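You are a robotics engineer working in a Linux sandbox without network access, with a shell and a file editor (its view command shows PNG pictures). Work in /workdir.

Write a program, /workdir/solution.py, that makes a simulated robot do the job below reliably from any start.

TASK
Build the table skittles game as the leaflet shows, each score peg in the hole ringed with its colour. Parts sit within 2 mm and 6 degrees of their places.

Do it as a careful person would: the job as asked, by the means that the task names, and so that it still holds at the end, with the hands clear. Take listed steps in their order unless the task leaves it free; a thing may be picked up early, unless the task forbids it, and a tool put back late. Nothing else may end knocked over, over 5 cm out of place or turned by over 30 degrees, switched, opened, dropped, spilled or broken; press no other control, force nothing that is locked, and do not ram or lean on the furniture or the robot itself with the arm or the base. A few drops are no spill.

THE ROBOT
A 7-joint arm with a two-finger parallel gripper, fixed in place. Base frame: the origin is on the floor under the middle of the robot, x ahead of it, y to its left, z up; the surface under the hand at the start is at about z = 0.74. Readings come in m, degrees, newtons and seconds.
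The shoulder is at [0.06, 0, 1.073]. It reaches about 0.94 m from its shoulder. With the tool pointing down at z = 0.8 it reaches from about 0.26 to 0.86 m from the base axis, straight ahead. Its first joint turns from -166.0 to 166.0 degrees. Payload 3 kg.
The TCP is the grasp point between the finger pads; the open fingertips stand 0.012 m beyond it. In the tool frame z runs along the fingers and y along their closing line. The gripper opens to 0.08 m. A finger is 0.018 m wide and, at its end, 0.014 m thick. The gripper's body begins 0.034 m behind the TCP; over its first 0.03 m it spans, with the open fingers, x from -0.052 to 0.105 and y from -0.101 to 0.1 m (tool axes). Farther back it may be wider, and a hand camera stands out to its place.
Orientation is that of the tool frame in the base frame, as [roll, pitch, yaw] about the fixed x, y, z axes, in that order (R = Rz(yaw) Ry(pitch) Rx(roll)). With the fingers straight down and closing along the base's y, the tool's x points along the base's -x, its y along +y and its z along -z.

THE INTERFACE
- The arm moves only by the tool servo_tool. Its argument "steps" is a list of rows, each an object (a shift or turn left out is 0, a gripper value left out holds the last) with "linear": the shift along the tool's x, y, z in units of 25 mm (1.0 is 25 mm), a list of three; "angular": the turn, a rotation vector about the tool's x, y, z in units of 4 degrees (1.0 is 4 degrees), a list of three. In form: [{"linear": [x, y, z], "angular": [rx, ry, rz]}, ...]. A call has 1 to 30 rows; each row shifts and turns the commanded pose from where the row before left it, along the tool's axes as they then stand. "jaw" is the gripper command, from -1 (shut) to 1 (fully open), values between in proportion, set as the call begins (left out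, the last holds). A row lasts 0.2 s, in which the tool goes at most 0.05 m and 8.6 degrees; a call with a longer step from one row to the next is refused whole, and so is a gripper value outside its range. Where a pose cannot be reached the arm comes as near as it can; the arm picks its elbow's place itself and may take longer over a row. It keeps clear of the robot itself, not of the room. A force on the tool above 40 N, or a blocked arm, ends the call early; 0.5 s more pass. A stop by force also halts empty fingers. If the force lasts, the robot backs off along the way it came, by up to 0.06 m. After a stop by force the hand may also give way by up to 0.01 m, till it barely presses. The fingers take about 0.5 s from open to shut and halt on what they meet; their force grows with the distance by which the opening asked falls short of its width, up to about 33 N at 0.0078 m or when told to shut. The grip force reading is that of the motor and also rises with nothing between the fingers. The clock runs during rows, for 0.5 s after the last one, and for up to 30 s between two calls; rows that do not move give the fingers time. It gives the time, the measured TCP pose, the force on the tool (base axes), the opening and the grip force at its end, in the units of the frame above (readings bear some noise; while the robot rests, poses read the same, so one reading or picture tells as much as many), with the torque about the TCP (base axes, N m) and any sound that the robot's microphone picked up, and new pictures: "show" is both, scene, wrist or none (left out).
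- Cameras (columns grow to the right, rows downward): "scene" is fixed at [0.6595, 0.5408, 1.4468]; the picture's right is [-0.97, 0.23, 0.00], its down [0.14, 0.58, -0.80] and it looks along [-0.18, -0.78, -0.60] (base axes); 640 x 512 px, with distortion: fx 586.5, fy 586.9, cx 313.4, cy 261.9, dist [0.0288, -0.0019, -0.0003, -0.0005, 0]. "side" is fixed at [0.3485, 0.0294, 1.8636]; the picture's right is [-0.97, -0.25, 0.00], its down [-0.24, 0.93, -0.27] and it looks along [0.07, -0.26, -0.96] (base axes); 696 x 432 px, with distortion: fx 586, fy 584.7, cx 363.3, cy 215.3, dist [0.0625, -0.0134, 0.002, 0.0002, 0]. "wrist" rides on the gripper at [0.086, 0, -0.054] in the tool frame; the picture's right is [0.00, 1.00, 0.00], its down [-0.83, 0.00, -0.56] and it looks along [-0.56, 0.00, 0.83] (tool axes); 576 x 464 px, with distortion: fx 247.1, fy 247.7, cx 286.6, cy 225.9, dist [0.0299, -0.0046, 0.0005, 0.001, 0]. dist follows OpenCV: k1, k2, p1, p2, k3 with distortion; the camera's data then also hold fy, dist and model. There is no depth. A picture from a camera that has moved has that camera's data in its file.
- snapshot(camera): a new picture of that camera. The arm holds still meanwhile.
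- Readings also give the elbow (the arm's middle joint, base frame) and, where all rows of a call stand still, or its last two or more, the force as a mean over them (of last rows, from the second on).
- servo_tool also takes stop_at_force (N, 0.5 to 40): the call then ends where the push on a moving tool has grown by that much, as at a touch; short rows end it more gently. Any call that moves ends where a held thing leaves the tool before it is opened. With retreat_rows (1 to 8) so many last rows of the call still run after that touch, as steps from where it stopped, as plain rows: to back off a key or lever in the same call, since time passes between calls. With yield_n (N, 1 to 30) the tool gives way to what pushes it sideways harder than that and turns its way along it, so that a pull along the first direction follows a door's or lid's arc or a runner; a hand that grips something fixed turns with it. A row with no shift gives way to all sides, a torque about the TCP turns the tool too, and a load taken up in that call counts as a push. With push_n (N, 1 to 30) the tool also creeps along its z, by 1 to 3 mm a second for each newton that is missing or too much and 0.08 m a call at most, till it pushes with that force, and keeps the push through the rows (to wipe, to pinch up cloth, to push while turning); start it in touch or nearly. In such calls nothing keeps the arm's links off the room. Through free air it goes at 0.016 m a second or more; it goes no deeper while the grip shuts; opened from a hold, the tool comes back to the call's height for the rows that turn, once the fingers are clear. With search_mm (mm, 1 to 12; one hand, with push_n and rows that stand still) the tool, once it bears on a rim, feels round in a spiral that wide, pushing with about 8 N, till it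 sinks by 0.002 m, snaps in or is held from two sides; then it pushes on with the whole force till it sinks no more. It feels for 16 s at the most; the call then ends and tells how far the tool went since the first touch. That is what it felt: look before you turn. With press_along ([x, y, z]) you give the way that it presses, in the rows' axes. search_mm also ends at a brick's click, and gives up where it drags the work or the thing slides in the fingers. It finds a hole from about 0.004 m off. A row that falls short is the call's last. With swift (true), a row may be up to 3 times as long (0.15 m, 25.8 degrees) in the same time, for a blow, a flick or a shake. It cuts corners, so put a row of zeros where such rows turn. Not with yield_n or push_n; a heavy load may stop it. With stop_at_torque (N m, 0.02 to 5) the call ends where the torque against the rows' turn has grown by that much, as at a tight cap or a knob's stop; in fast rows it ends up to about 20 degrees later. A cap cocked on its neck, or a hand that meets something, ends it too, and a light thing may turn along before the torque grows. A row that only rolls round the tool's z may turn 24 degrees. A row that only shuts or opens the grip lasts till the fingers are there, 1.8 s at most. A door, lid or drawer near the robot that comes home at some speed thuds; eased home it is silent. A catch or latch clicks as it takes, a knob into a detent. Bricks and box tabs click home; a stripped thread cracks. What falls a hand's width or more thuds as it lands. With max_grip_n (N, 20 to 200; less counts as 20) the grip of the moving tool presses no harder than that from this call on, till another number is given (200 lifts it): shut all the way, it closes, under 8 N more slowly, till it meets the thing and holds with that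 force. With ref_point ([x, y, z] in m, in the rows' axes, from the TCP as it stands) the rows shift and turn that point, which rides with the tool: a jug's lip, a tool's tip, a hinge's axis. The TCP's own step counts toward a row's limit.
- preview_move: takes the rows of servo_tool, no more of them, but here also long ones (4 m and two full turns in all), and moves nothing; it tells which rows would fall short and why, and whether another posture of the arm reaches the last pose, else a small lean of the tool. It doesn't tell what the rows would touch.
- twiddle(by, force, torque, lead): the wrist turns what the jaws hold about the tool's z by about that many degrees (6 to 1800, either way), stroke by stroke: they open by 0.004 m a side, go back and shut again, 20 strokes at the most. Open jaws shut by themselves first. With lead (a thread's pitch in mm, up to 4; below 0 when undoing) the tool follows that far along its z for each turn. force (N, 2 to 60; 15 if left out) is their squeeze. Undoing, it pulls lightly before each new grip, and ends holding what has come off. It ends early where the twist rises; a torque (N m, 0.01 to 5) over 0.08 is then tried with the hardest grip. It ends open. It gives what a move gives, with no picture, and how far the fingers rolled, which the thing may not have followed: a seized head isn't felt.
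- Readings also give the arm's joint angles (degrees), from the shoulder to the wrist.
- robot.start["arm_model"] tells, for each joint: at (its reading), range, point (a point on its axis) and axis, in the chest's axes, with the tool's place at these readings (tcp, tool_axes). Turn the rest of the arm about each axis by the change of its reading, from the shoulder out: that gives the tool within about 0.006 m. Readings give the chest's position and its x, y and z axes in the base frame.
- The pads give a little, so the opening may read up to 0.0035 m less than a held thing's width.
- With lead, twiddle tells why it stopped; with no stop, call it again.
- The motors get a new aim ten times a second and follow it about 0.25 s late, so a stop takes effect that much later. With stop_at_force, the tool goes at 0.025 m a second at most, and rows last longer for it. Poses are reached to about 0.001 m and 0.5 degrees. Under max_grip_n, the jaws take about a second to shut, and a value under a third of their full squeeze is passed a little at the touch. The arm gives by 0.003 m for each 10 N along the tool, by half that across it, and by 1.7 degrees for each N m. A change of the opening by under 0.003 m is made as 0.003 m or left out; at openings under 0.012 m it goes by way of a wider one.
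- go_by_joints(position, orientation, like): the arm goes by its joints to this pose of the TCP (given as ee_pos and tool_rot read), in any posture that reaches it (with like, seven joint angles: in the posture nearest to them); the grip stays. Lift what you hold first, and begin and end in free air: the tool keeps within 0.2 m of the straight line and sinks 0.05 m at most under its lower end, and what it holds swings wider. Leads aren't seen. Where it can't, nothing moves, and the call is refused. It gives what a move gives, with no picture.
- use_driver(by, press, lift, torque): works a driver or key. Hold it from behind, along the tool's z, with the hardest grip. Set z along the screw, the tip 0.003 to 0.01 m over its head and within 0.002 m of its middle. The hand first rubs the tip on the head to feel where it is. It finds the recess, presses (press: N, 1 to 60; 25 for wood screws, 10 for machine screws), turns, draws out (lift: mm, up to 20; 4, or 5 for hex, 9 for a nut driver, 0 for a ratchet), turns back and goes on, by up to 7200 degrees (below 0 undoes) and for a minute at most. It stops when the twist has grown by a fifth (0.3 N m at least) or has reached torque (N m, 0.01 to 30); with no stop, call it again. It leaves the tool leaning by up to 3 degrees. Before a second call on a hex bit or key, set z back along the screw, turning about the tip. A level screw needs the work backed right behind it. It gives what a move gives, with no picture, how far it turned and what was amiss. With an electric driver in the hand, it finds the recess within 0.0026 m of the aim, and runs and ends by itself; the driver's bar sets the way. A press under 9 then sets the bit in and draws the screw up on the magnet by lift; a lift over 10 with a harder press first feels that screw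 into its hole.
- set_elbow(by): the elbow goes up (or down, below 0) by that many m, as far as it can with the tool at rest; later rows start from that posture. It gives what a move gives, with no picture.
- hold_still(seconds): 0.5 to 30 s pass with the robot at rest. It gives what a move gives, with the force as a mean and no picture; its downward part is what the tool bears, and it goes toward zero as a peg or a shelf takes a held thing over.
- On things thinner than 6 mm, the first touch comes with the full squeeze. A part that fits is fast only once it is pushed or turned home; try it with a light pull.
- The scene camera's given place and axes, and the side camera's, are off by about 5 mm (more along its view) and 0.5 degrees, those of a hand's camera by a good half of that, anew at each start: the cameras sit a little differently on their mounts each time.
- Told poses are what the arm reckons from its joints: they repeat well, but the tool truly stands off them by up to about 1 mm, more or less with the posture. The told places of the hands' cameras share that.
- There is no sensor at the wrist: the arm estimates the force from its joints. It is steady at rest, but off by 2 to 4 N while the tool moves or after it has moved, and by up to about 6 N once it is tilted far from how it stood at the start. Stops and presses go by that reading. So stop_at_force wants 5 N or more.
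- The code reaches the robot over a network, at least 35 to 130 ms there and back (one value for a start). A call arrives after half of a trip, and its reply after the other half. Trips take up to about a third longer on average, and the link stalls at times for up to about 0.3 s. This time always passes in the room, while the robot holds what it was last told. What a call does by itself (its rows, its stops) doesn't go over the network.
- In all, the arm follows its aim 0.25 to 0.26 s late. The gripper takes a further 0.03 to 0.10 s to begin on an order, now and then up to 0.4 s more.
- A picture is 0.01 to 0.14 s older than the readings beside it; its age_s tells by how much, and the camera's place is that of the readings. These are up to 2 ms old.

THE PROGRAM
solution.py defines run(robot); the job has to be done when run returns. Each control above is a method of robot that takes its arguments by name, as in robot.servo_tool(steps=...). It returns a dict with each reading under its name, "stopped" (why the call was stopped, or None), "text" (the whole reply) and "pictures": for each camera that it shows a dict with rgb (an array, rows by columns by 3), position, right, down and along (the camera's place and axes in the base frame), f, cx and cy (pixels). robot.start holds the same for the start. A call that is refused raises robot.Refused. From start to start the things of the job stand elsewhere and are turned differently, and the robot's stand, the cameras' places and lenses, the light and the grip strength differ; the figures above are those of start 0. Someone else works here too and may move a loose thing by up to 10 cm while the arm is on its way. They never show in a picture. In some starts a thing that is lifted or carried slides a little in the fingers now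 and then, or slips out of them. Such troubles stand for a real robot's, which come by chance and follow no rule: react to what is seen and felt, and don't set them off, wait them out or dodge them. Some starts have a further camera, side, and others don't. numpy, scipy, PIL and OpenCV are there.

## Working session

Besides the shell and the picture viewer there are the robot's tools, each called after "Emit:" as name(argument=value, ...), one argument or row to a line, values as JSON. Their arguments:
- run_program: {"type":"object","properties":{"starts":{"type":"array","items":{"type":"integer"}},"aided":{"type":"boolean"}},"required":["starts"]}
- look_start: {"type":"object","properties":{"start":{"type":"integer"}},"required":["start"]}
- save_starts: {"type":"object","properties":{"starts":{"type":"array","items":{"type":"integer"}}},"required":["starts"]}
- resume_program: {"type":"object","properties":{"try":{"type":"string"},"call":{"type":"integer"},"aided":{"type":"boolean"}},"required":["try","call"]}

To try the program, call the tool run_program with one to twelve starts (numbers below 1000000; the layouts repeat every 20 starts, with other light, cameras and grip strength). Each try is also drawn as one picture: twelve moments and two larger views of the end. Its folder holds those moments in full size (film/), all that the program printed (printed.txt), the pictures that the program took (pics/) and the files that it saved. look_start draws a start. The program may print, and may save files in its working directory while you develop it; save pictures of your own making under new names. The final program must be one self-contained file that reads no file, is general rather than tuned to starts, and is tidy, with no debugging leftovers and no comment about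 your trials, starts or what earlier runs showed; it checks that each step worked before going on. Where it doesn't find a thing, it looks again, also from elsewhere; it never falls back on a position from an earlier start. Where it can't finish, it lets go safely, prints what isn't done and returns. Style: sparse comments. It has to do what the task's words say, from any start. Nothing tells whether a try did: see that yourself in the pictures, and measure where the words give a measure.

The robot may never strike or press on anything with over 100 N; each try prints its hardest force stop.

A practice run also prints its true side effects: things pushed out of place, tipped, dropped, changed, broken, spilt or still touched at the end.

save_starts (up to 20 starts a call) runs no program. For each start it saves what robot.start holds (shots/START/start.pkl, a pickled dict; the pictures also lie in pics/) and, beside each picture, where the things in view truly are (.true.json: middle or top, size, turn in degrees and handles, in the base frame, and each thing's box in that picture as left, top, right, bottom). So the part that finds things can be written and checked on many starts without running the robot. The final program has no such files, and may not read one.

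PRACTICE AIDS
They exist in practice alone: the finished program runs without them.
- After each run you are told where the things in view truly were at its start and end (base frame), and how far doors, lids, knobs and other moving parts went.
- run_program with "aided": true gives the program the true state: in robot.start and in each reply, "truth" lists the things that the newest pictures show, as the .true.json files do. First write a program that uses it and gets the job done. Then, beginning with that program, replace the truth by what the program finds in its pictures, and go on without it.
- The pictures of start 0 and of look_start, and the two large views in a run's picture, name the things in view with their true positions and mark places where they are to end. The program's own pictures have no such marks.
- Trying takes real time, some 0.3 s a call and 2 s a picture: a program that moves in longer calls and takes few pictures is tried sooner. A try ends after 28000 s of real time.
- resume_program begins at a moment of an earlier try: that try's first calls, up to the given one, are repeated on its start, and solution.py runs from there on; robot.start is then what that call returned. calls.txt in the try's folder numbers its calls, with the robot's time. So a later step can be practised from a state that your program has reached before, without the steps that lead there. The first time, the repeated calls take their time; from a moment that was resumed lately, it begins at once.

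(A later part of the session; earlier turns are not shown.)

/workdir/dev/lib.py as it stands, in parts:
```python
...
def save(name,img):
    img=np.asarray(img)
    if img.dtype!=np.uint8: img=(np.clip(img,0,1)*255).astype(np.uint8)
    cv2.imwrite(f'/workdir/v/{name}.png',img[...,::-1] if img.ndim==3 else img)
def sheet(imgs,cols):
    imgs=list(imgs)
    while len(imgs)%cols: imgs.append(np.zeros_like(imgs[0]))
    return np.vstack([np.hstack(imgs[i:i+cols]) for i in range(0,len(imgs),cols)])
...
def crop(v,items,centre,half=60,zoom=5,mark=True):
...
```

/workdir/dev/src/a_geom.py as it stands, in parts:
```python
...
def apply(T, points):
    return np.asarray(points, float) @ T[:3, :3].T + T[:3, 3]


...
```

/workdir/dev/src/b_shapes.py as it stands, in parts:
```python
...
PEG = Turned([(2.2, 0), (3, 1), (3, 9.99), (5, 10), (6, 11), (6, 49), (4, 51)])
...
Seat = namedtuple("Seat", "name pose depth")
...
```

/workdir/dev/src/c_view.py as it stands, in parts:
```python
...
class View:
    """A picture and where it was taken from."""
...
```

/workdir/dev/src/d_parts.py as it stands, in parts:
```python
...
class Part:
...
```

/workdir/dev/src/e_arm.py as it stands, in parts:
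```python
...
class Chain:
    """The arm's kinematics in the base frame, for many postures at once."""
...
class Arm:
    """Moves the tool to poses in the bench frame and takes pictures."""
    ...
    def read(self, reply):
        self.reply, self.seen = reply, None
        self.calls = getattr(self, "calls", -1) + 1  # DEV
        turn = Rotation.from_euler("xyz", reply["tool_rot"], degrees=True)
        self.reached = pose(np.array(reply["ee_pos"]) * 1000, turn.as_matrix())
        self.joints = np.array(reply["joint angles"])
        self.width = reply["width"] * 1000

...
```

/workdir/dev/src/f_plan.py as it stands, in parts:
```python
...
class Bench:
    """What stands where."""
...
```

```bash
cd /workdir; cut -c1-260 runs/015_start20/printed.txt | head -90
```

```text
   spot [ 5.76 -7.41  0.  ] 1.0573864
   cal [ 1.53  3.26 -0.13  0.04  0.05  0.02 -0.86  2.46 -1.49  0.03 -0.2   0.28] 0.996641074856046
   cal [-0.01 -0.03  0.17 -0.01 -0.02 -0.02  0.16  0.11 -0.13  0.   -0.04 -0.  ] 0.9792059162612119
   found [] {}
   inspect post [-227.   71.   33.] t0.0 q0.76 moved 0.2 sure 1.05
0 127s post [-227.   71.   33.] p0 L0 aim(0.3 q0.75) w21.8 h(-0.3 0.4 -0.3 q0.55/0.56) b(-0.2 -0.3 -0.1|0.99 190) h(-0.3 0.4 -0.2 q0.57/0.60) b(0.1 0.2 -0.0|0.99 116) end-0.5 F2 b(0.1 -0.1 0.0|0.99 130) po(1.1 q0.62 m0.88)
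   inspect post [-447.   85.   24.] t0.0 q0.74 moved 0.1 sure 1.04
   inspect post [-385.  -20.   33.] t0.0 q0.73 moved 0.2 sure 1.04
   inspect post [-170.  118.   33.] t0.0 q0.78 moved 0.1 sure 0.90
1 223s post [-170.  118.   33.] p0 L0 aim(1.3 q0.79) w21.8 h(-0.8 -0.0 -0.4 q0.70/0.78) b(0.0 0.2 0.1|0.93 156) h(-0.8 0.0 -0.3 q0.71/0.80) b(-0.2 0.2 -0.0|1.00 86) end0.2 F5 b(-0.2 0.3 0.1|0.97 120) po(0.7 q0.70 m0.83)
2 251s post [-385.  -20.   33.] p0 L0 aim(0.4 q0.72) w21.8 h(-0.3 0.1 0.1 q0.34/0.38) b(0.1 -0.2 0.0|1.00 181) h(-0.3 -0.1 0.3 q0.35/0.38) b(0.2 -0.3 -0.1|1.00 105) end10.0 F4 SEARCH[ 0.6 -0.7  0.1] b(0.0 -0.9 0.3|0.97 151) po(1.2 q0.50 m0.85)
3 281s post [-447.   85.   24.] p0 L0 aim(0.5 q0.72) w21.8 h(-0.4 0.2 -0.6 q0.77/0.75) b(-0.1 0.4 -0.1|1.00 248) h(-0.4 0.3 -0.5 q0.78/0.78) b(-0.0 0.0 0.0|0.98 145) end-0.2 F3 b(-0.2 0.1 0.1|1.00 203) po(1.6 q0.68 m0.84)
4 311s long rail [-270. -108.   26.] p0 L0 aim(0.7 q0.71) w7.7 h(-0.0 0.0 0.1 q0.56/0.57) b(-0.2 0.0 -0.0|1.00 239) h(-0.0 0.0 0.0 q0.57/0.57) b(0.3 -0.1 0.0|0.99 208) end-0.0 F2 b(0.3 -0.0 -0.0|0.98 223) lo(1.0 q0.69 m0.98)
5 341s long rail [-270. -150.   26.] p0 L0 aim(0.3 q0.74) w7.7 h(0.0 0.0 0.1 q0.49/0.49) b(-0.4 0.3 -0.0|0.99 232) h(0.0 0.0 0.0 q0.56/0.56) b(0.2 -0.4 0.0|0.94 208) end-0.2 F1 b(-0.2 -0.1 -0.0|0.99 222) lo(0.8 q0.65 m0.96)
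6 372s short rail [-354.   31.   23.] p0 L0 aim(0.4 q0.68) w7.7 h(0.4 0.2 0.1 q0.69/0.68) b(-0.1 -0.1 0.1|0.98 257) h(0.4 0.1 0.0 q0.67/0.69) b(-0.1 -0.0 -0.0|0.98 209) end-0.3 F6 b(0.2 0.1 -0.0|0.98 234) sh(0.6 q0.91 m0.97)
7 402s short rail [-270.  -24.   26.] p0 L0 aim(0.3 q0.71) w7.7 h(-0.0 0.2 -0.1 q0.63/0.71) b(0.4 0.2 0.0|0.98 211) h(0.2 0.2 -0.0 q0.66/0.67) b(-0.3 0.2 0.0|0.99 183) end0.6 F2 b(-0.2 -0.0 0.0|0.98 193) sh(0.8 q0.93 m0.98)
8 434s king [ 174. -119.   46.] p0 L0 aim(0.3 q0.91) w14.1 h(-0.1 0.2 -0.5 q0.92/0.92) b(0.1 -0.2 0.0|1.00 242) h(-0.2 0.3 -0.5 q0.92/0.93) b(0.1 0.1 -0.0|1.00 233) end-0.1 F3 b(0.0 -0.2 0.0|1.00 227) ki(1.5 q0.92 m0.99)
9 470s skittle [169. 106.  40.] p0 L0 aim(0.1 q0.55) w14.1 h(0.1 -0.2 0.2 q0.64/0.66) b(-0.0 0.3 -0.0|1.00 212) h(-0.0 -0.3 0.1 q0.48/0.48) b(-0.1 -0.2 0.0|0.93 168) end0.2 F2 b(0.1 0.1 -0.0|0.98 221) sk(0.5 q0.50 m0.86)
10 496s skittle [204. -18.  40.] p0 L0 aim(0.1 q0.79) w13.9 h(0.0 -0.2 0.1 q0.66/0.68) b(-0.2 -0.0 -0.0|1.00 211) h(-0.1 -0.1 0.1 q0.33/0.29) b(0.2 -0.1 -0.0|0.97 152) end0.1 F2 b(-0.0 0.4 -0.0|1.00 194) sk(0.7 q0.41 m0.75)
11 524s skittle [425.  86.  31.] p0 L0 aim(0.7 q0.41) w14.1 h(0.1 -0.1 0.2 q0.50/0.51) b(0.0 -0.2 0.0|1.00 198) h(0.2 -0.1 0.3 q0.29/0.33) b(0.1 0.0 0.1|1.00 157) end-0.1 F2 b(0.0 -0.2 -0.0|1.00 172) sk(0.9 q0.40 m0.86)
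   doubt skittle [ 442.14 -128.51   31.  ] [np.float64(0.29980392156862745)] aim(0.4 q0.35)
   inspect skittle [ 442. -129.   31.] t0.0 q0.46 moved 0.4 sure 0.00
12 578s skittle [425. -71.  31.] p0 L0 aim(0.4 q0.35) aim(0.7 q0.38) w14.1 h(0.1 -0.2 0.3 q0.70/0.73) b(-0.1 0.2 0.0|0.99 164) h(0.2 -0.0 0.2 q0.64/0.65) b(0.1 -0.4 0.1|1.00 85) end-0.6 F7 b(-0.3 0.3 -0.1|1.00 135) sk(0.8 q0.64 m0.88)
   doubt skittle [ 441.79 -128.73   31.  ] [np.float64(0.28137254901960784)] aim(0.3 q0.26)
   inspect skittle [ 442. -129.   31.] t0.0 q0.48 moved 0.2 sure 0.00
13 634s skittle [ 442. -129.   31.] p0 L0 aim(0.3 q0.26) aim(0.6 q0.26) w13.9 h(-0.1 -0.2 0.1 q0.76/0.76) b(0.2 -0.1 -0.0|0.98 124) h(-0.0 -0.2 0.0 q0.61/0.63) b(-0.1 0.1 0.0|0.99 111) end-0.1 F2 b(-0.2 -0.2 0.0|1.00 107) sk(0.6 q0.68 m0.98)
14 663s skittle [433.  18.  31.] p0 L0 aim(0.5 q0.52) w14.1 h(0.3 0.1 0.1 q0.74/0.75) b(0.4 0.5 -0.1|0.99 169) h(0.2 0.2 -0.1 q0.47/0.49) b(0.0 -0.2 -0.0|0.99 110) end0.1 F2 b(-0.1 0.3 -0.0|1.00 153) sk(0.3 q0.44 m0.77)
15 699s skittle [237. -84.  40.] p0 L0 aim(0.2 q0.78) w14.1 h(0.0 -0.2 0.3 q0.44/0.50) b(0.2 -0.2 -0.0|1.00 145) h(-0.0 -0.2 0.1 q0.35/0.37) b(-0.1 -0.4 0.0|0.99 99) end0.2 F2 b(-0.2 0.4 0.1|0.98 110) sk(1.1 q0.36 m0.78)
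Trouble: the board is not where it was.
16 737s skittle [ 217. -147.   40.] p0 L0 aim(0.5 q0.66) w14.3 h(0.1 -0.3 0.3 q0.61/0.64) b(-0.1 -0.1 -0.0|1.00 15) b(-0.1 -0.1 -0.0|1.00 15) h(-0.1 -0.2 0.2 q0.73/0.74) down0.1 F0
   audit b(0.2 0.1 0.0|0.99 502) lo(1.0 q0.70 m0.84) lo(0.9 q0.74 m0.88) sh(0.7 q0.73 m0.82) sh(0.4 q0.66 m0.83) po(0.6 q0.57 m0.77) po(0.7 q0.55 m0.68) po(1.5 q0.54 m0.74) po(0.7 q0.59 m0.74) ki(0.6 q0.74 m0.88) sk(0.8 q0.53 m0.86) sk(0.7 q0.52 m0.87) sk(0.9 

Trouble: the board is not where it was.
16 796s skittle [380. -50.  40.] p0 L0 aim(0.4 q0.67) w13.9 h(-0.0 -0.3 -0.0 q0.62/0.61) b(-0.3 -0.2 -0.1|0.88 17) b(-0.3 -0.2 -0.1|0.88 17) h(-0.2 -0.3 -0.0 q0.73/0.73) down0.2 F2
   audit b(0.0 -0.3 0.0|0.98 502) lo(0.9 q0.68 m0.82) lo(0.7 q0.74 m0.88) sh(0.6 q0.77 m0.85) sh(0.5 q0.65 m0.82) po(0.8 q0.56 m0.75) po(1.0 q0.57 m0.73) po(0.9 q0.50 m0.70) po(0.7 q0.60 m0.76) ki(0.5 q0.77 m0.91) sk(0.7 q0.54 m0.85) sk(0.7 q0.51 m0.80) sk(0.6

Trouble: the board is not where it was.
16 848s skittle [381. -50.  40.] p0 L0 aim(0.5 q0.32) w14.1 h(-0.0 -0.4 0.3 q0.68/0.67) b(-0.2 -0.0 -0.0|1.00 15) b(-0.2 -0.0 -0.0|1.00 15) h(-0.2 -0.3 0.0 q0.72/0.72) down0.2 F2
   audit b(-0.0 0.2 -0.0|1.00 504) lo(0.9 q0.69 m0.83) lo(0.8 q0.74 m0.89) sh(0.8 q0.70 m0.78) sh(0.8 q0.64 m0.81) po(0.6 q0.56 m0.75) po(0.9 q0.53 m0.66) po(1.3 q0.53 m0.74) po(0.6 q0.57 m0.72) ki(0.6 q0.76 m0.90) sk(0.8 q0.51 m0.82) sk(0.6 q0.51 m0.84) sk(0.

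Trouble: the board is not where it was.
16 906s skittle [380. -50.  40.] p0 L0 aim(0.8 q0.59) w14.1 h(0.1 -0.2 0.1 q0.65/0.65) b(-0.2 -0.1 -0.0|1.00 15) b(-0.2 -0.1 -0.0|1.00 15) h(-0.0 -0.2 0.2 q0.75/0.76) down0.2 F1
   audit b(-0.1 0.1 -0.0|1.00 502) lo(0.8 q0.71 m0.85) lo(0.8 q0.73 m0.88) sh(0.8 q0.76 m0.85) sh(0.6 q0.68 m0.85) po(0.6 q0.54 m0.73) po(1.1 q0.57 m0.70) po(1.5 q0.53 m0.73) po(0.6 q0.60 m0.77) ki(0.5 q0.76 m0.89) sk(0.8 q0.53 m0.84) sk(0.8 q0.50 m0.84) sk(0.

Trouble: the board is not where it was.
16 964s skittle [381. -49.  40.] p0 L0 aim(0.2 q0.69) w14.1 h(0.1 -0.2 0.2 q0.62/0.62) b(-0.3 -0.2 -0.1|1.00 16) b(-0.3 -0.0 -0.2|1.00 16) h(0.0 -0.1 0.0 q0.68/0.72) down0.1 F2
   audit b(-0.0 -0.3 0.0|0.99 505) lo(1.1 q0.71 m0.86) lo(1.1 q0.74 m0.89) sh(0.5 q0.75 m0.83) sh(0.3 q0.66 m0.83) po(0.8 q0.56 m0.74) po(1.1 q0.54 m0.68) po(1.4 q0.50 m0.70) po(1.1 q0.61 m0.75) ki(0.6 q0.77 m0.91) sk(0.5 q0.53 m0.85) sk(0.5 q0.52 m0.86) sk(0.

Trouble: the board is not where it was.
16 1017s skittle [380. -50.  40.] p0 L0 aim(0.5 q0.54) w14.1 h(0.0 -0.2 0.2 q0.67/0.63) b(-0.1 0.1 0.0|1.00 15) b(-0.1 0.1 0.0|1.00 15) h(-0.1 -0.0 -0.1 q0.69/0.65) down0.0 F2
   audit b(0.2 0.2 -0.0|0.99 503) lo(1.1 q0.70 m0.85) lo(0.9 q0.75 m0.90) sh(0.8 q0.75 m0.83) sh(0.8 q0.69 m0.86) po(0.8 q0.57 m0.77) po(0.9 q0.54 m0.68) po(1.2 q0.50 m0.68) po(0.9 q0.60 m0.77) ki(0.6 q0.76 m0.89) sk(0.6 q0.53 m0.86) sk(0.5 q0.53 m0.87) sk(0.7

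Trouble: the board is not where it was.
16 1073s skittle [381. -52.  40.] p0 L0 aim(0.7 q0.59) w14.1 h(1.6 -1.0 -0.7 q0.49/0.64) h(-0.1 -0.2 0.0 q0.61/0.62) b(-0.3 -0.1 -0.0|1.00 16) b(-0.3 -0.1 -0.0|1.00 17) h(-0.0 0.0 -0.2 q0.66/0.69) down1.0 F2
   audit b(-0.1 -0.0 -0.0|1.00 504) lo(0.8 q0.71 m0.86) lo(1.0 q0.75 m0.89) sh(0.6 q0.74 m0.83) sh(0.6 q0.68 m0.86) po(0.9 q0.55 m0.74) po(1.2 q0.55 m0.68) po(1.6 q0.55 m0.75) po(0.6 q0.63 m0.78) ki(0.7 q0.77 m0.92) sk(0.7 q0.57 m0.90) sk(0.6 q0.52 m0.86) sk(0

Trouble: the board is not where it was.
16 1141s skittle [380. -50.  40.] p0 L0 aim(1.0 q0.68) w14.1 h(0.0 -0.3 0.2 q0.61/0.57) b(-0.5 0.1 -0.1|0.95 21) b(-0.6 0.1 -0.1|0.95 20) h(-0.2 -0.2 -0.1 q0.69/0.69) down0.1 F2
   audit b(0.0 0.0 0.0|1.00 502) lo(0.9 q0.70 m0.85) lo(1.1 q0.74 m0.90) sh(0.6 q0.76 m0.85) sh(0.5 q0.69 m0.86) po(0.6 q0.59 m0.78) po(1.0 q0.53 m0.68) po(1.4 q0.53 m0.74) po(0.6 q0.60 m0.76) ki(0.6 q0.76 m0.88) sk(0.7 q0.56 m0.88) sk(0.6 q0.50 m0.82) sk(0.6 

17 1198s blue peg [330.  60.  38.] p0 L0 aim(0.2 q0.66) w11.0 h(-0.1 -0.0 -0.0 q0.64/0.74) b(0.1 -0.3 -0.1|1.00 106) h(1.8 0.4 -17.9 q0.20/0.42) h(-3.0 0.9 19.0 q0.34/0.82) h(-0.2 -0.0 -0.1 q0.79/0.78) b(-0.1 0.1 0.1|0.99 119) h(-0.1 -0.1 -0.0 q0.66/0.62) b(0.
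   TRAVEL None [-3.71  1.05 13.32  0.98 -0.02 -3.44] [-22.6  -0.7  -5.7 147.3  11.6  42.9  33.7] [-28.76  -4.34   0.   147.38  12.06  45.98  36.9 ]
Trouble: the arm did not get where it was sent.
   TRAVEL None [ 6.51 -3.26 17.01  0.99 -0.09 -2.92] [-15.1  21.2  -3.9 117.6  19.7  42.6  79.7] [-20.    18.76   0.   117.56  17.2   43.81  83.72]
Trouble: the arm did not get where it was sent.
18 1256s red peg [190.  60.  39.] p0 L0 aim(0.3 q0.76) w11.0 h(-0.0 -0.1 0.1 q0.64/0.67) b(-0.1 -0.1 0.0|1.00 114) h(0.6 1.3 -18.7 q0.21/0.33) h(2.4 6.2 6.7 q0.27/0.76) h(-0.0 -0.0 0.0 q0.78/0.74) b(0.0 0.2 -0.0|0.98 65) h(-0.0 -0.0 0.0 q0.77/0.76) b(-0.0 -0.5
   audit b(0.1 -0.1 0.1|1.00 451) lo(1.1 q0.69 m0.86) lo(0.4 q0.71 m0.86) sh(0.6 q0.75 m0.84) sh(0.3 q0.61 m0.80) po(0.6 q0.65 m0.82) po(0.9 q0.53 m0.66) po(0.7 q0.55 m0.77) po(0.5 q0.61 m0.77) ki(0.5 q0.75 m0.89) sk(0.8 q0.56 m0.87) sk(0.7 q0.52 m0.86) sk(0.9

   doubt red peg [-219.31   84.5    31.02] [np.float64(0.6360410830999067)] aim(0.6 q0.14)
   lost red peg [-219.31   84.5    31.02] 0.06309941772314401
   found [('red peg', array([-233.,   95.,   15.]), 90, np.float64(0.89))] {}
   inspect red peg [-233.   95.   15.] t90.0 q0.92 moved 0.1 sure 0.00
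18 1430s red peg [-233.   95.   15.] p90 L0 aim(0.6 q0.14) aim(0.4 q0.97) w10.8 h(0.2 0.2 -0.3 q0.74/0.83) down-0.1 F2
   inspect red peg [-239.   85.   15.] t90.0 q0.92 moved 0.8 sure 0.00
18 1482s red peg [-239.   85.   15.] p90 L0 aim(0.2 q0.96) w10.6 h(0.2 0.2 -0.3 q0.81/0.86) down-0.3 F2
   inspect red peg [-240.   85.   15.] t90.0 q0.91 moved 0.5 sure 0.00
18 1535s red peg [-240.   85.   15.] p90 L0 aim(0.3 q0.98) w10.8 h(0.3 0.2 -0.3 q0.84/0.86) down-0.2 F2
   inspect red peg [-239.   85.   15.] t90.0 q0.94 moved 0.5 sure 0.00
18 1586s red peg [-239.   85.   15.] p90 L0 aim(0.2 q0.96) w10.6 h(0.4 0.2 -0.3 q0.84/0.83) down-0.1 F2
   inspect red peg [-240.   85.   15.] t90.0 q0.95 moved 0.3 sure 0.00
18 1638s red peg [-240.   85.   15.] p90 L0 aim(0.2 q0.97) w11.0 h(0.4 0.2 -0.2 q0.75/0.83) down-0.2 F3
   inspect red peg [-240.   85.   15.] t90.0 q0.93 moved 0.5 sure 0.00
18 1689s red peg [-240.   85.   15.] p90 L0 aim(0.2 q0.97) w10.6 h(-0.6 1.3 -3.0 q0.66/0.81) h(-0.0 0.0 -0.0 q0.86/0.84) down-1.1 F2
   inspect red peg [-239.   86.   15.] t90.0 q0.93 moved 1.5 sure 0.00
18 1743s red peg [-239.   86.   15.] p90 L0 aim(0.2 q0.95) w10.8 h(-0.6 1.3 -2.4 q0.71/0.83) h(-0.0 0.0 -0.1 q0.81/0.84) down-1.2 F2
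19 1777s top [282.  10.  35.] p0 L0 aim(0.1 q0.61) w9.5 h(0.2 0.2 -0.0 q0.51/0.57) b(-0.0 -0.0 -0.0|1.00 113) h(0.2 0.2 0.0 q0.28/0.30) b(0.1 -0.1 -0.0|1.00 104) end-0.5 F2 b(-0.2 0.2 0.0|1.00 100) to(0.6 q0.72 m0.88)
   audit b(0.0 -0.1 0.0|0.95 408) lo(1.1 q0.65 m0.81) lo(0.9 q0.72 m0.87) sh(0.9 q0.74 m0.83) sh(0.6 q0.63 m0.83) po(0.6 q0.65 m0.81) po(1.0 q0.51 m0.65) po(0.9 q0.52 m0.70) po(0.8 q0.56 m0.71) ki(0.5 q0.73 m0.86) sk(0.7 q0.58 m0.88) sk(0.8 q0.52 m0.85) sk(0.7

Not in place: skittle, red peg
time 1821.7
```

View /workdir/runs/015_start20/film.png

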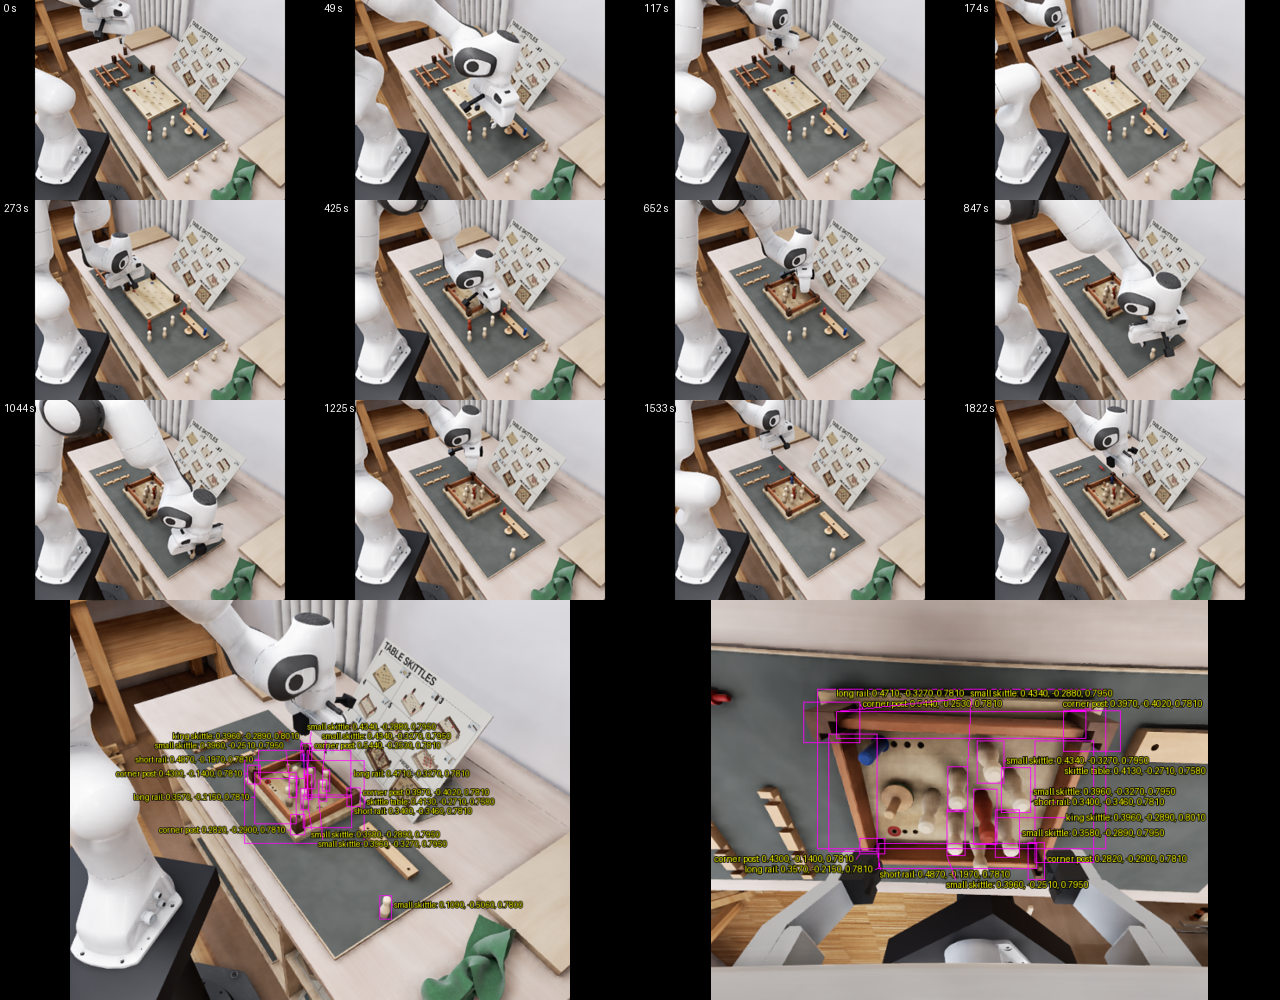

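```bash
cd /workdir; cat >> dev/lib.py <<'E'
class RunLog:
    def __init__(s,run):
        s.dir=glob.glob(f'/workdir/runs/{run}*' if '_' not in run else f'/workdir/runs/{run}')[0];d=pickle.load(open(s.dir+'/log.pkl','rb'));s.log,s.states,s.start=d['log'],d['states'],d['start']
        s.files=sorted(glob.glob(s.dir+'/pics/*_wrist.png'),key=lambda f:int(f.split('/')[-1].split('_')[0]))
        s.bycall={e['call']:e for e in s.log}
    def view(s,e):
        e=s.bycall[e] if isinstance(e,int) else e
        for d in (0,1,2,3,4,5):
            f=s.dir+'/pics/%03d_wrist.png'%(e['call']+d)
            if f in s.files:
                rgb=np.ascontiguousarray(cv2.imread(f)[...,::-1])
                if zlib.crc32(rgb.tobytes())==e['key']: break
        else: raise KeyError(e['call'])
        tool=inv(e['frame'])@e['reached'];return View(dict(e['meta'],rgb=rgb),tool@e['mount'],tool,e['width'],e['lighting'])
    def bench(s,e):
        e=s.bycall[e] if isinstance(e,int) else e
        b=Bench();b.board,b.leaflet=e['board'],e['leaflet'];b.seats=[Seat(*x) for x in s.states[0]['seats']]
        for n,T,k in e['parts']: p=Part(n,T);p.seat=k;b.parts.append(p)
        return b
    def arm(s):
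        a=Arm.__new__(Arm);a.chain=Chain(s.start);a.frame=s.states[-1]['frame'];a.mount=s.states[-1]['mount'];return a
E
grep -E "^(17|18 1256)" runs/015_start20/printed.txt; cat > /tmp/t.py <<'E'
exec(open('/workdir/dev/lib.py').read())
R=RunLog('015');ims=[]
for e in R.log:
    if e['held'] is not None and e['parts'][e['held']][0].endswith('peg') and len(ims)<12:
        v=R.view(e);T=v.tool@e['hold'];print(e['call'],e['who'],v.tool[:3,3])
        ims.append(crop(v,[(PEG,T)],apply(T,PEG.middle),80,2))
save('a',sheet(ims,4))
E
python3 /tmp/t.py; awk '$2>1250 && $2<1345' runs/015_start20/calls.txt | cut -c1-250
```

```text
17 1198s blue peg [330.  60.  38.] p0 L0 aim(0.2 q0.66) w11.0 h(-0.1 -0.0 -0.0 q0.64/0.74) b(0.1 -0.3 -0.1|1.00 106) h(1.8 0.4 -17.9 q0.20/0.42) h(-3.0 0.9 19.0 q0.34/0.82) h(-0.2 -0.0 -0.1 q0.79/0.78) b(-0.1 0.1 0.1|0.99 119) h(-0.1 -0.1 -0.0 q0.66/0.62) b(0.0 -0.1 0.0|1.00 104) end-1.3 F9 b(0.1 0.2 -0.0|1.00 101) bl(0.3 q0.60 m0.87)
18 1256s red peg [190.  60.  39.] p0 L0 aim(0.3 q0.76) w11.0 h(-0.0 -0.1 0.1 q0.64/0.67) b(-0.1 -0.1 0.0|1.00 114) h(0.6 1.3 -18.7 q0.21/0.33) h(2.4 6.2 6.7 q0.27/0.76) h(-0.0 -0.0 0.0 q0.78/0.74) b(0.0 0.2 -0.0|0.98 65) h(-0.0 -0.0 0.0 q0.77/0.76) b(-0.0 -0.5 0.0|1.00 70) end3.2 F0 SEARCH[-1.1  3.6 -7.7] h(-0.3 -1.7 18.1 q0.24/0.69) h(0.0 0.0 0.0 q0.69/0.70) down-3.6 F0
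580 1251.9 s servo_tool
581 1254.3 s servo_tool
582 1255.6 s servo_tool
583 1257.2 s servo_tool
584 1260.4 s servo_tool
585 1261.9 s servo_tool
586 1263.6 s servo_tool
587 1266.0 s servo_tool
588 1267.2 s servo_tool
589 1271.5 s servo_tool
590 1273.2 s servo_tool
591 1274.8 s servo_tool
592 1276.1 s servo_tool
593 1277.2 s servo_tool
594 1279.4 s servo_tool
595 1280.6 s servo_tool
596 1284.9 s servo_tool
597 1286.2 s servo_tool
598 1288.3 s servo_tool
599 1305.6 s servo_tool
600 1307.3 s servo_tool
601 1309.0 s servo_tool
602 1310.2 s servo_tool
603 1313.9 s servo_tool
604 1316.0 s servo_tool
605 1317.3 s servo_tool
606 1320.5 s servo_tool
607 1327.1 s servo_tool
608 1329.1 s servo_tool
609 1330.8 s go_by_joints
610 1332.1 s servo_tool
611 1337.2 s servo_tool
612 1338.4 s servo_tool
613 1343.1 s servo_tool
614 1344.9 s servo_toolTraceback (most recent call last):
  File "/tmp/t.py", line 5, in <module>
    v=R.view(e);T=v.tool@e['hold'];print(e['call'],e['who'],v.tool[:3,3])
  File "<string>", line 55, in view
KeyError: 565
```

View /workdir/v/a.png

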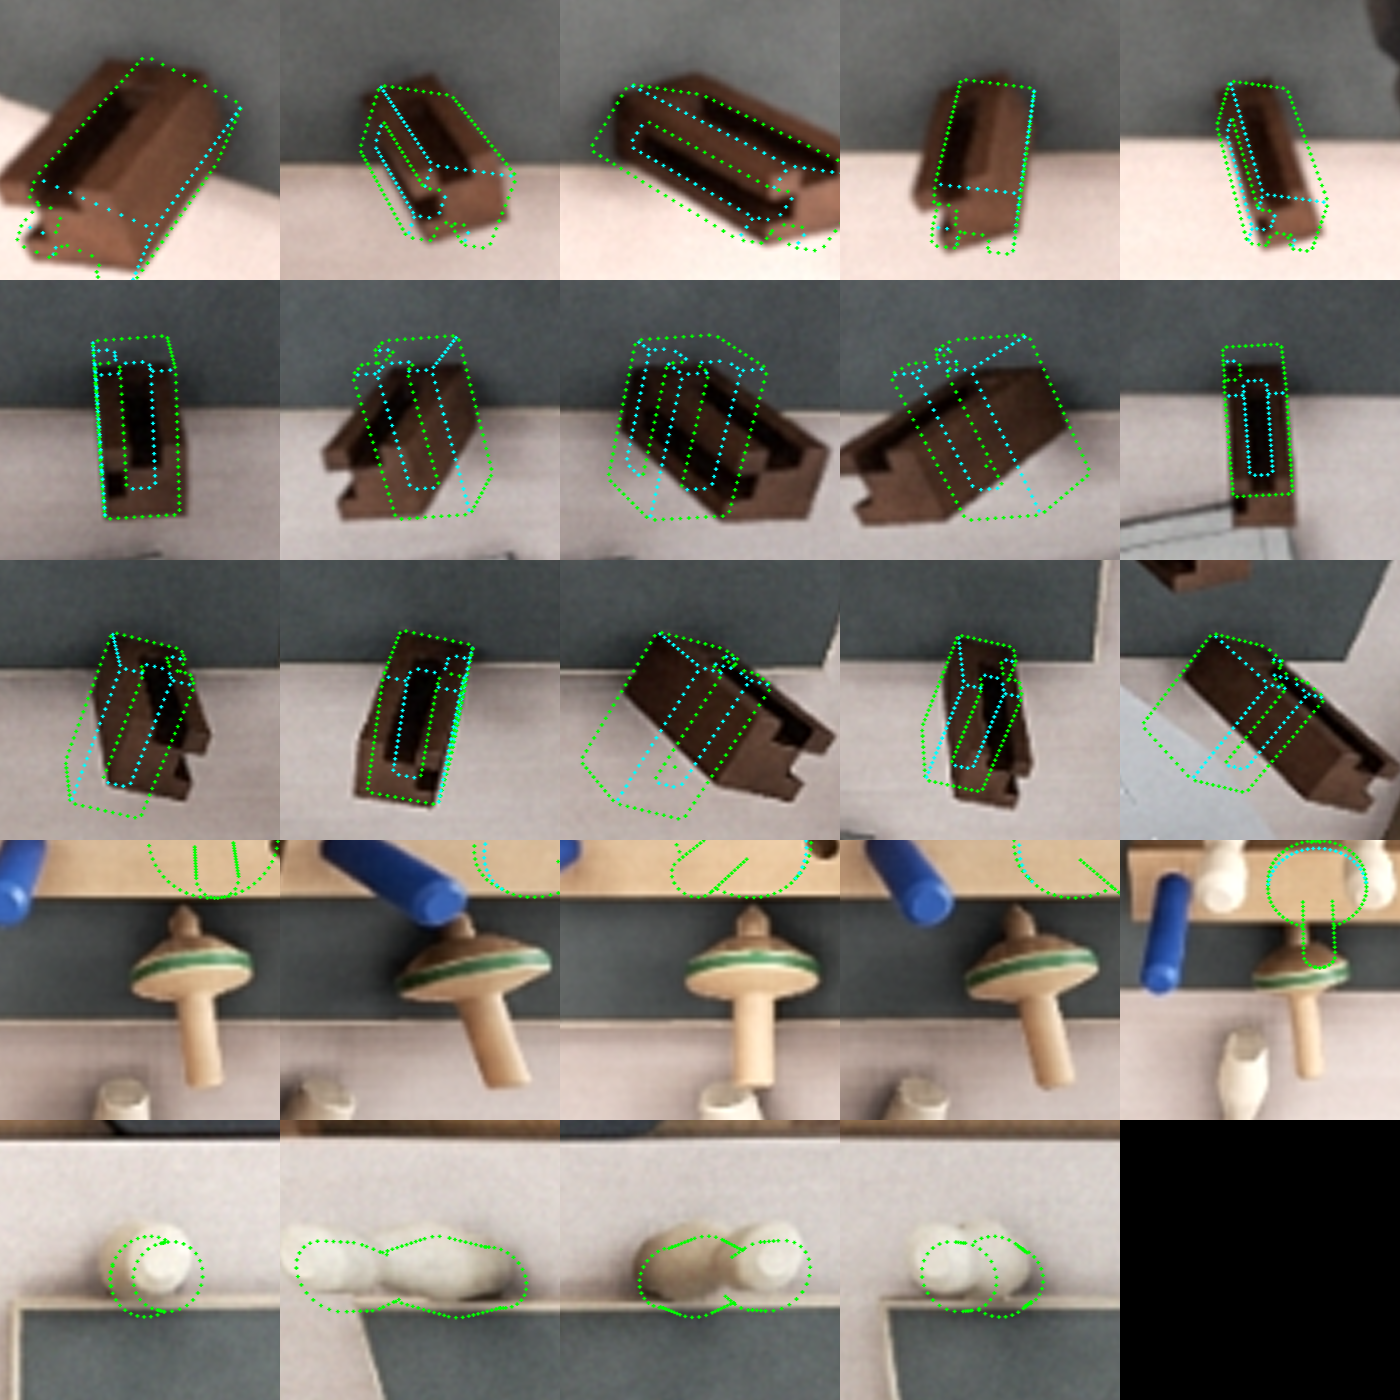

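```bash
cd /workdir; ls runs/015_start20/pics | wc -l; ls runs/015_start20/pics | grep png | tail -50 | tr '\n' ' '; python3 - <<'E'
exec(open('/workdir/dev/lib.py').read())
R=RunLog('015');print([e['call'] for e in R.log][:40],len(R.log),len(R.files));print([f.split('/')[-1][:3] for f in R.files[:40]])
try: R.view(R.log[0]);print('ok')
except Exception as e: print(e)
E
du -sh runs/015_start20; df -h /workdir | tail -1
```

```text
506
707_wrist.png 709_wrist.png 715_wrist.png 721_wrist.png 725_wrist.png 727_wrist.png 730_wrist.png 732_wrist.png 738_wrist.png 743_wrist.png 747_wrist.png 749_wrist.png 752_wrist.png 755_wrist.png 761_wrist.png 766_wrist.png 770_wrist.png 772_wrist.png 775_wrist.png 777_wrist.png 783_wrist.png 788_wrist.png 793_wrist.png 795_wrist.png 798_wrist.png 800_wrist.png 806_wrist.png 811_wrist.png 815_wrist.png 818_wrist.png 820_wrist.png 822_wrist.png 828_wrist.png 832_wrist.png 837_wrist.png 841_wrist.png 843_wrist.png 846_wrist.png 848_wrist.png 854_wrist.png 857_wrist.png 862_wrist.png 866_wrist.png 872_wrist.png 873_wrist.png 879_wrist.png 882_wrist.png 884_wrist.png 886_wrist.png 888_wrist.png [2, 4, 6, 8, 10, 12, 14, 16, 18, 20, 22, 24, 27, 29, 31, 33, 35, 37, 39, 41, 44, 46, 48, 50, 52, 55, 58, 64, 65, 70, 73, 75, 78, 82, 85, 87, 91, 94, 96, 100] 232 251
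['000', '002', '005', '007', '010', '013', '015', '018', '021', '023', '026', '028', '031', '034', '037', '039', '042', '044', '047', '049', '052', '056', '058', '061', '064', '066', '070', '075', '082', '083', '089', '093', '096', '099', '104', '108', '110', '115', '118', '121']
ok
92M	runs/015_start20
/dev/vda        252G  2.4G   79G   3% /
```

```bash
cd /workdir; python3 - <<'E'
s=open('dev/lib.py').read()
a=s.index("        for d in (0,1,2,3,4,5):");b=s.index("        tool=inv(e['frame'])")
s=s[:a]+'''        import os
        ix=s.dir+'/index.pkl';rd=lambda f:np.ascontiguousarray(cv2.imread(f)[...,::-1])
        if not hasattr(s,'index'):
            if not os.path.exists(ix): pickle.dump({zlib.crc32(rd(f).tobytes()):f for f in s.files},open(ix,'wb'))
            s.index=pickle.load(open(ix,'rb'))
        rgb=rd(s.index[e['key']])
'''+s[b:]
open('dev/lib.py','w').write(s)
E
python3 /tmp/t.py
```

```text
565 ['check_hold', 'carry'] [-77.17  55.57 164.88]
566 ['check_hold', 'insert'] [-78.12  55.09  86.08]
570 ['check_hold', 'carry'] [-76.89  54.86 163.88]
573 ['check_hold', 'carry'] [-76.82  55.21 164.58]
574 ['check_hold', 'insert'] [-76.14  54.67  85.98]
588 ['check_hold', 'carry'] [-77.53 -56.23 163.15]
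589 ['check_hold', 'insert'] [-76.85 -56.35  84.55]
592 ['check_hold', 'carry'] [-76.54 -55.52 163.45]
595 ['check_hold', 'carry'] [-77.04 -51.49 169.25]
596 ['check_hold', 'insert'] [-76.92 -51.61  91.05]
610 ['check_hold', 'carry'] [-218.74   79.76  172.67]
612 ['check_hold', 'carry'] [-224.33   88.04  171.17]
```

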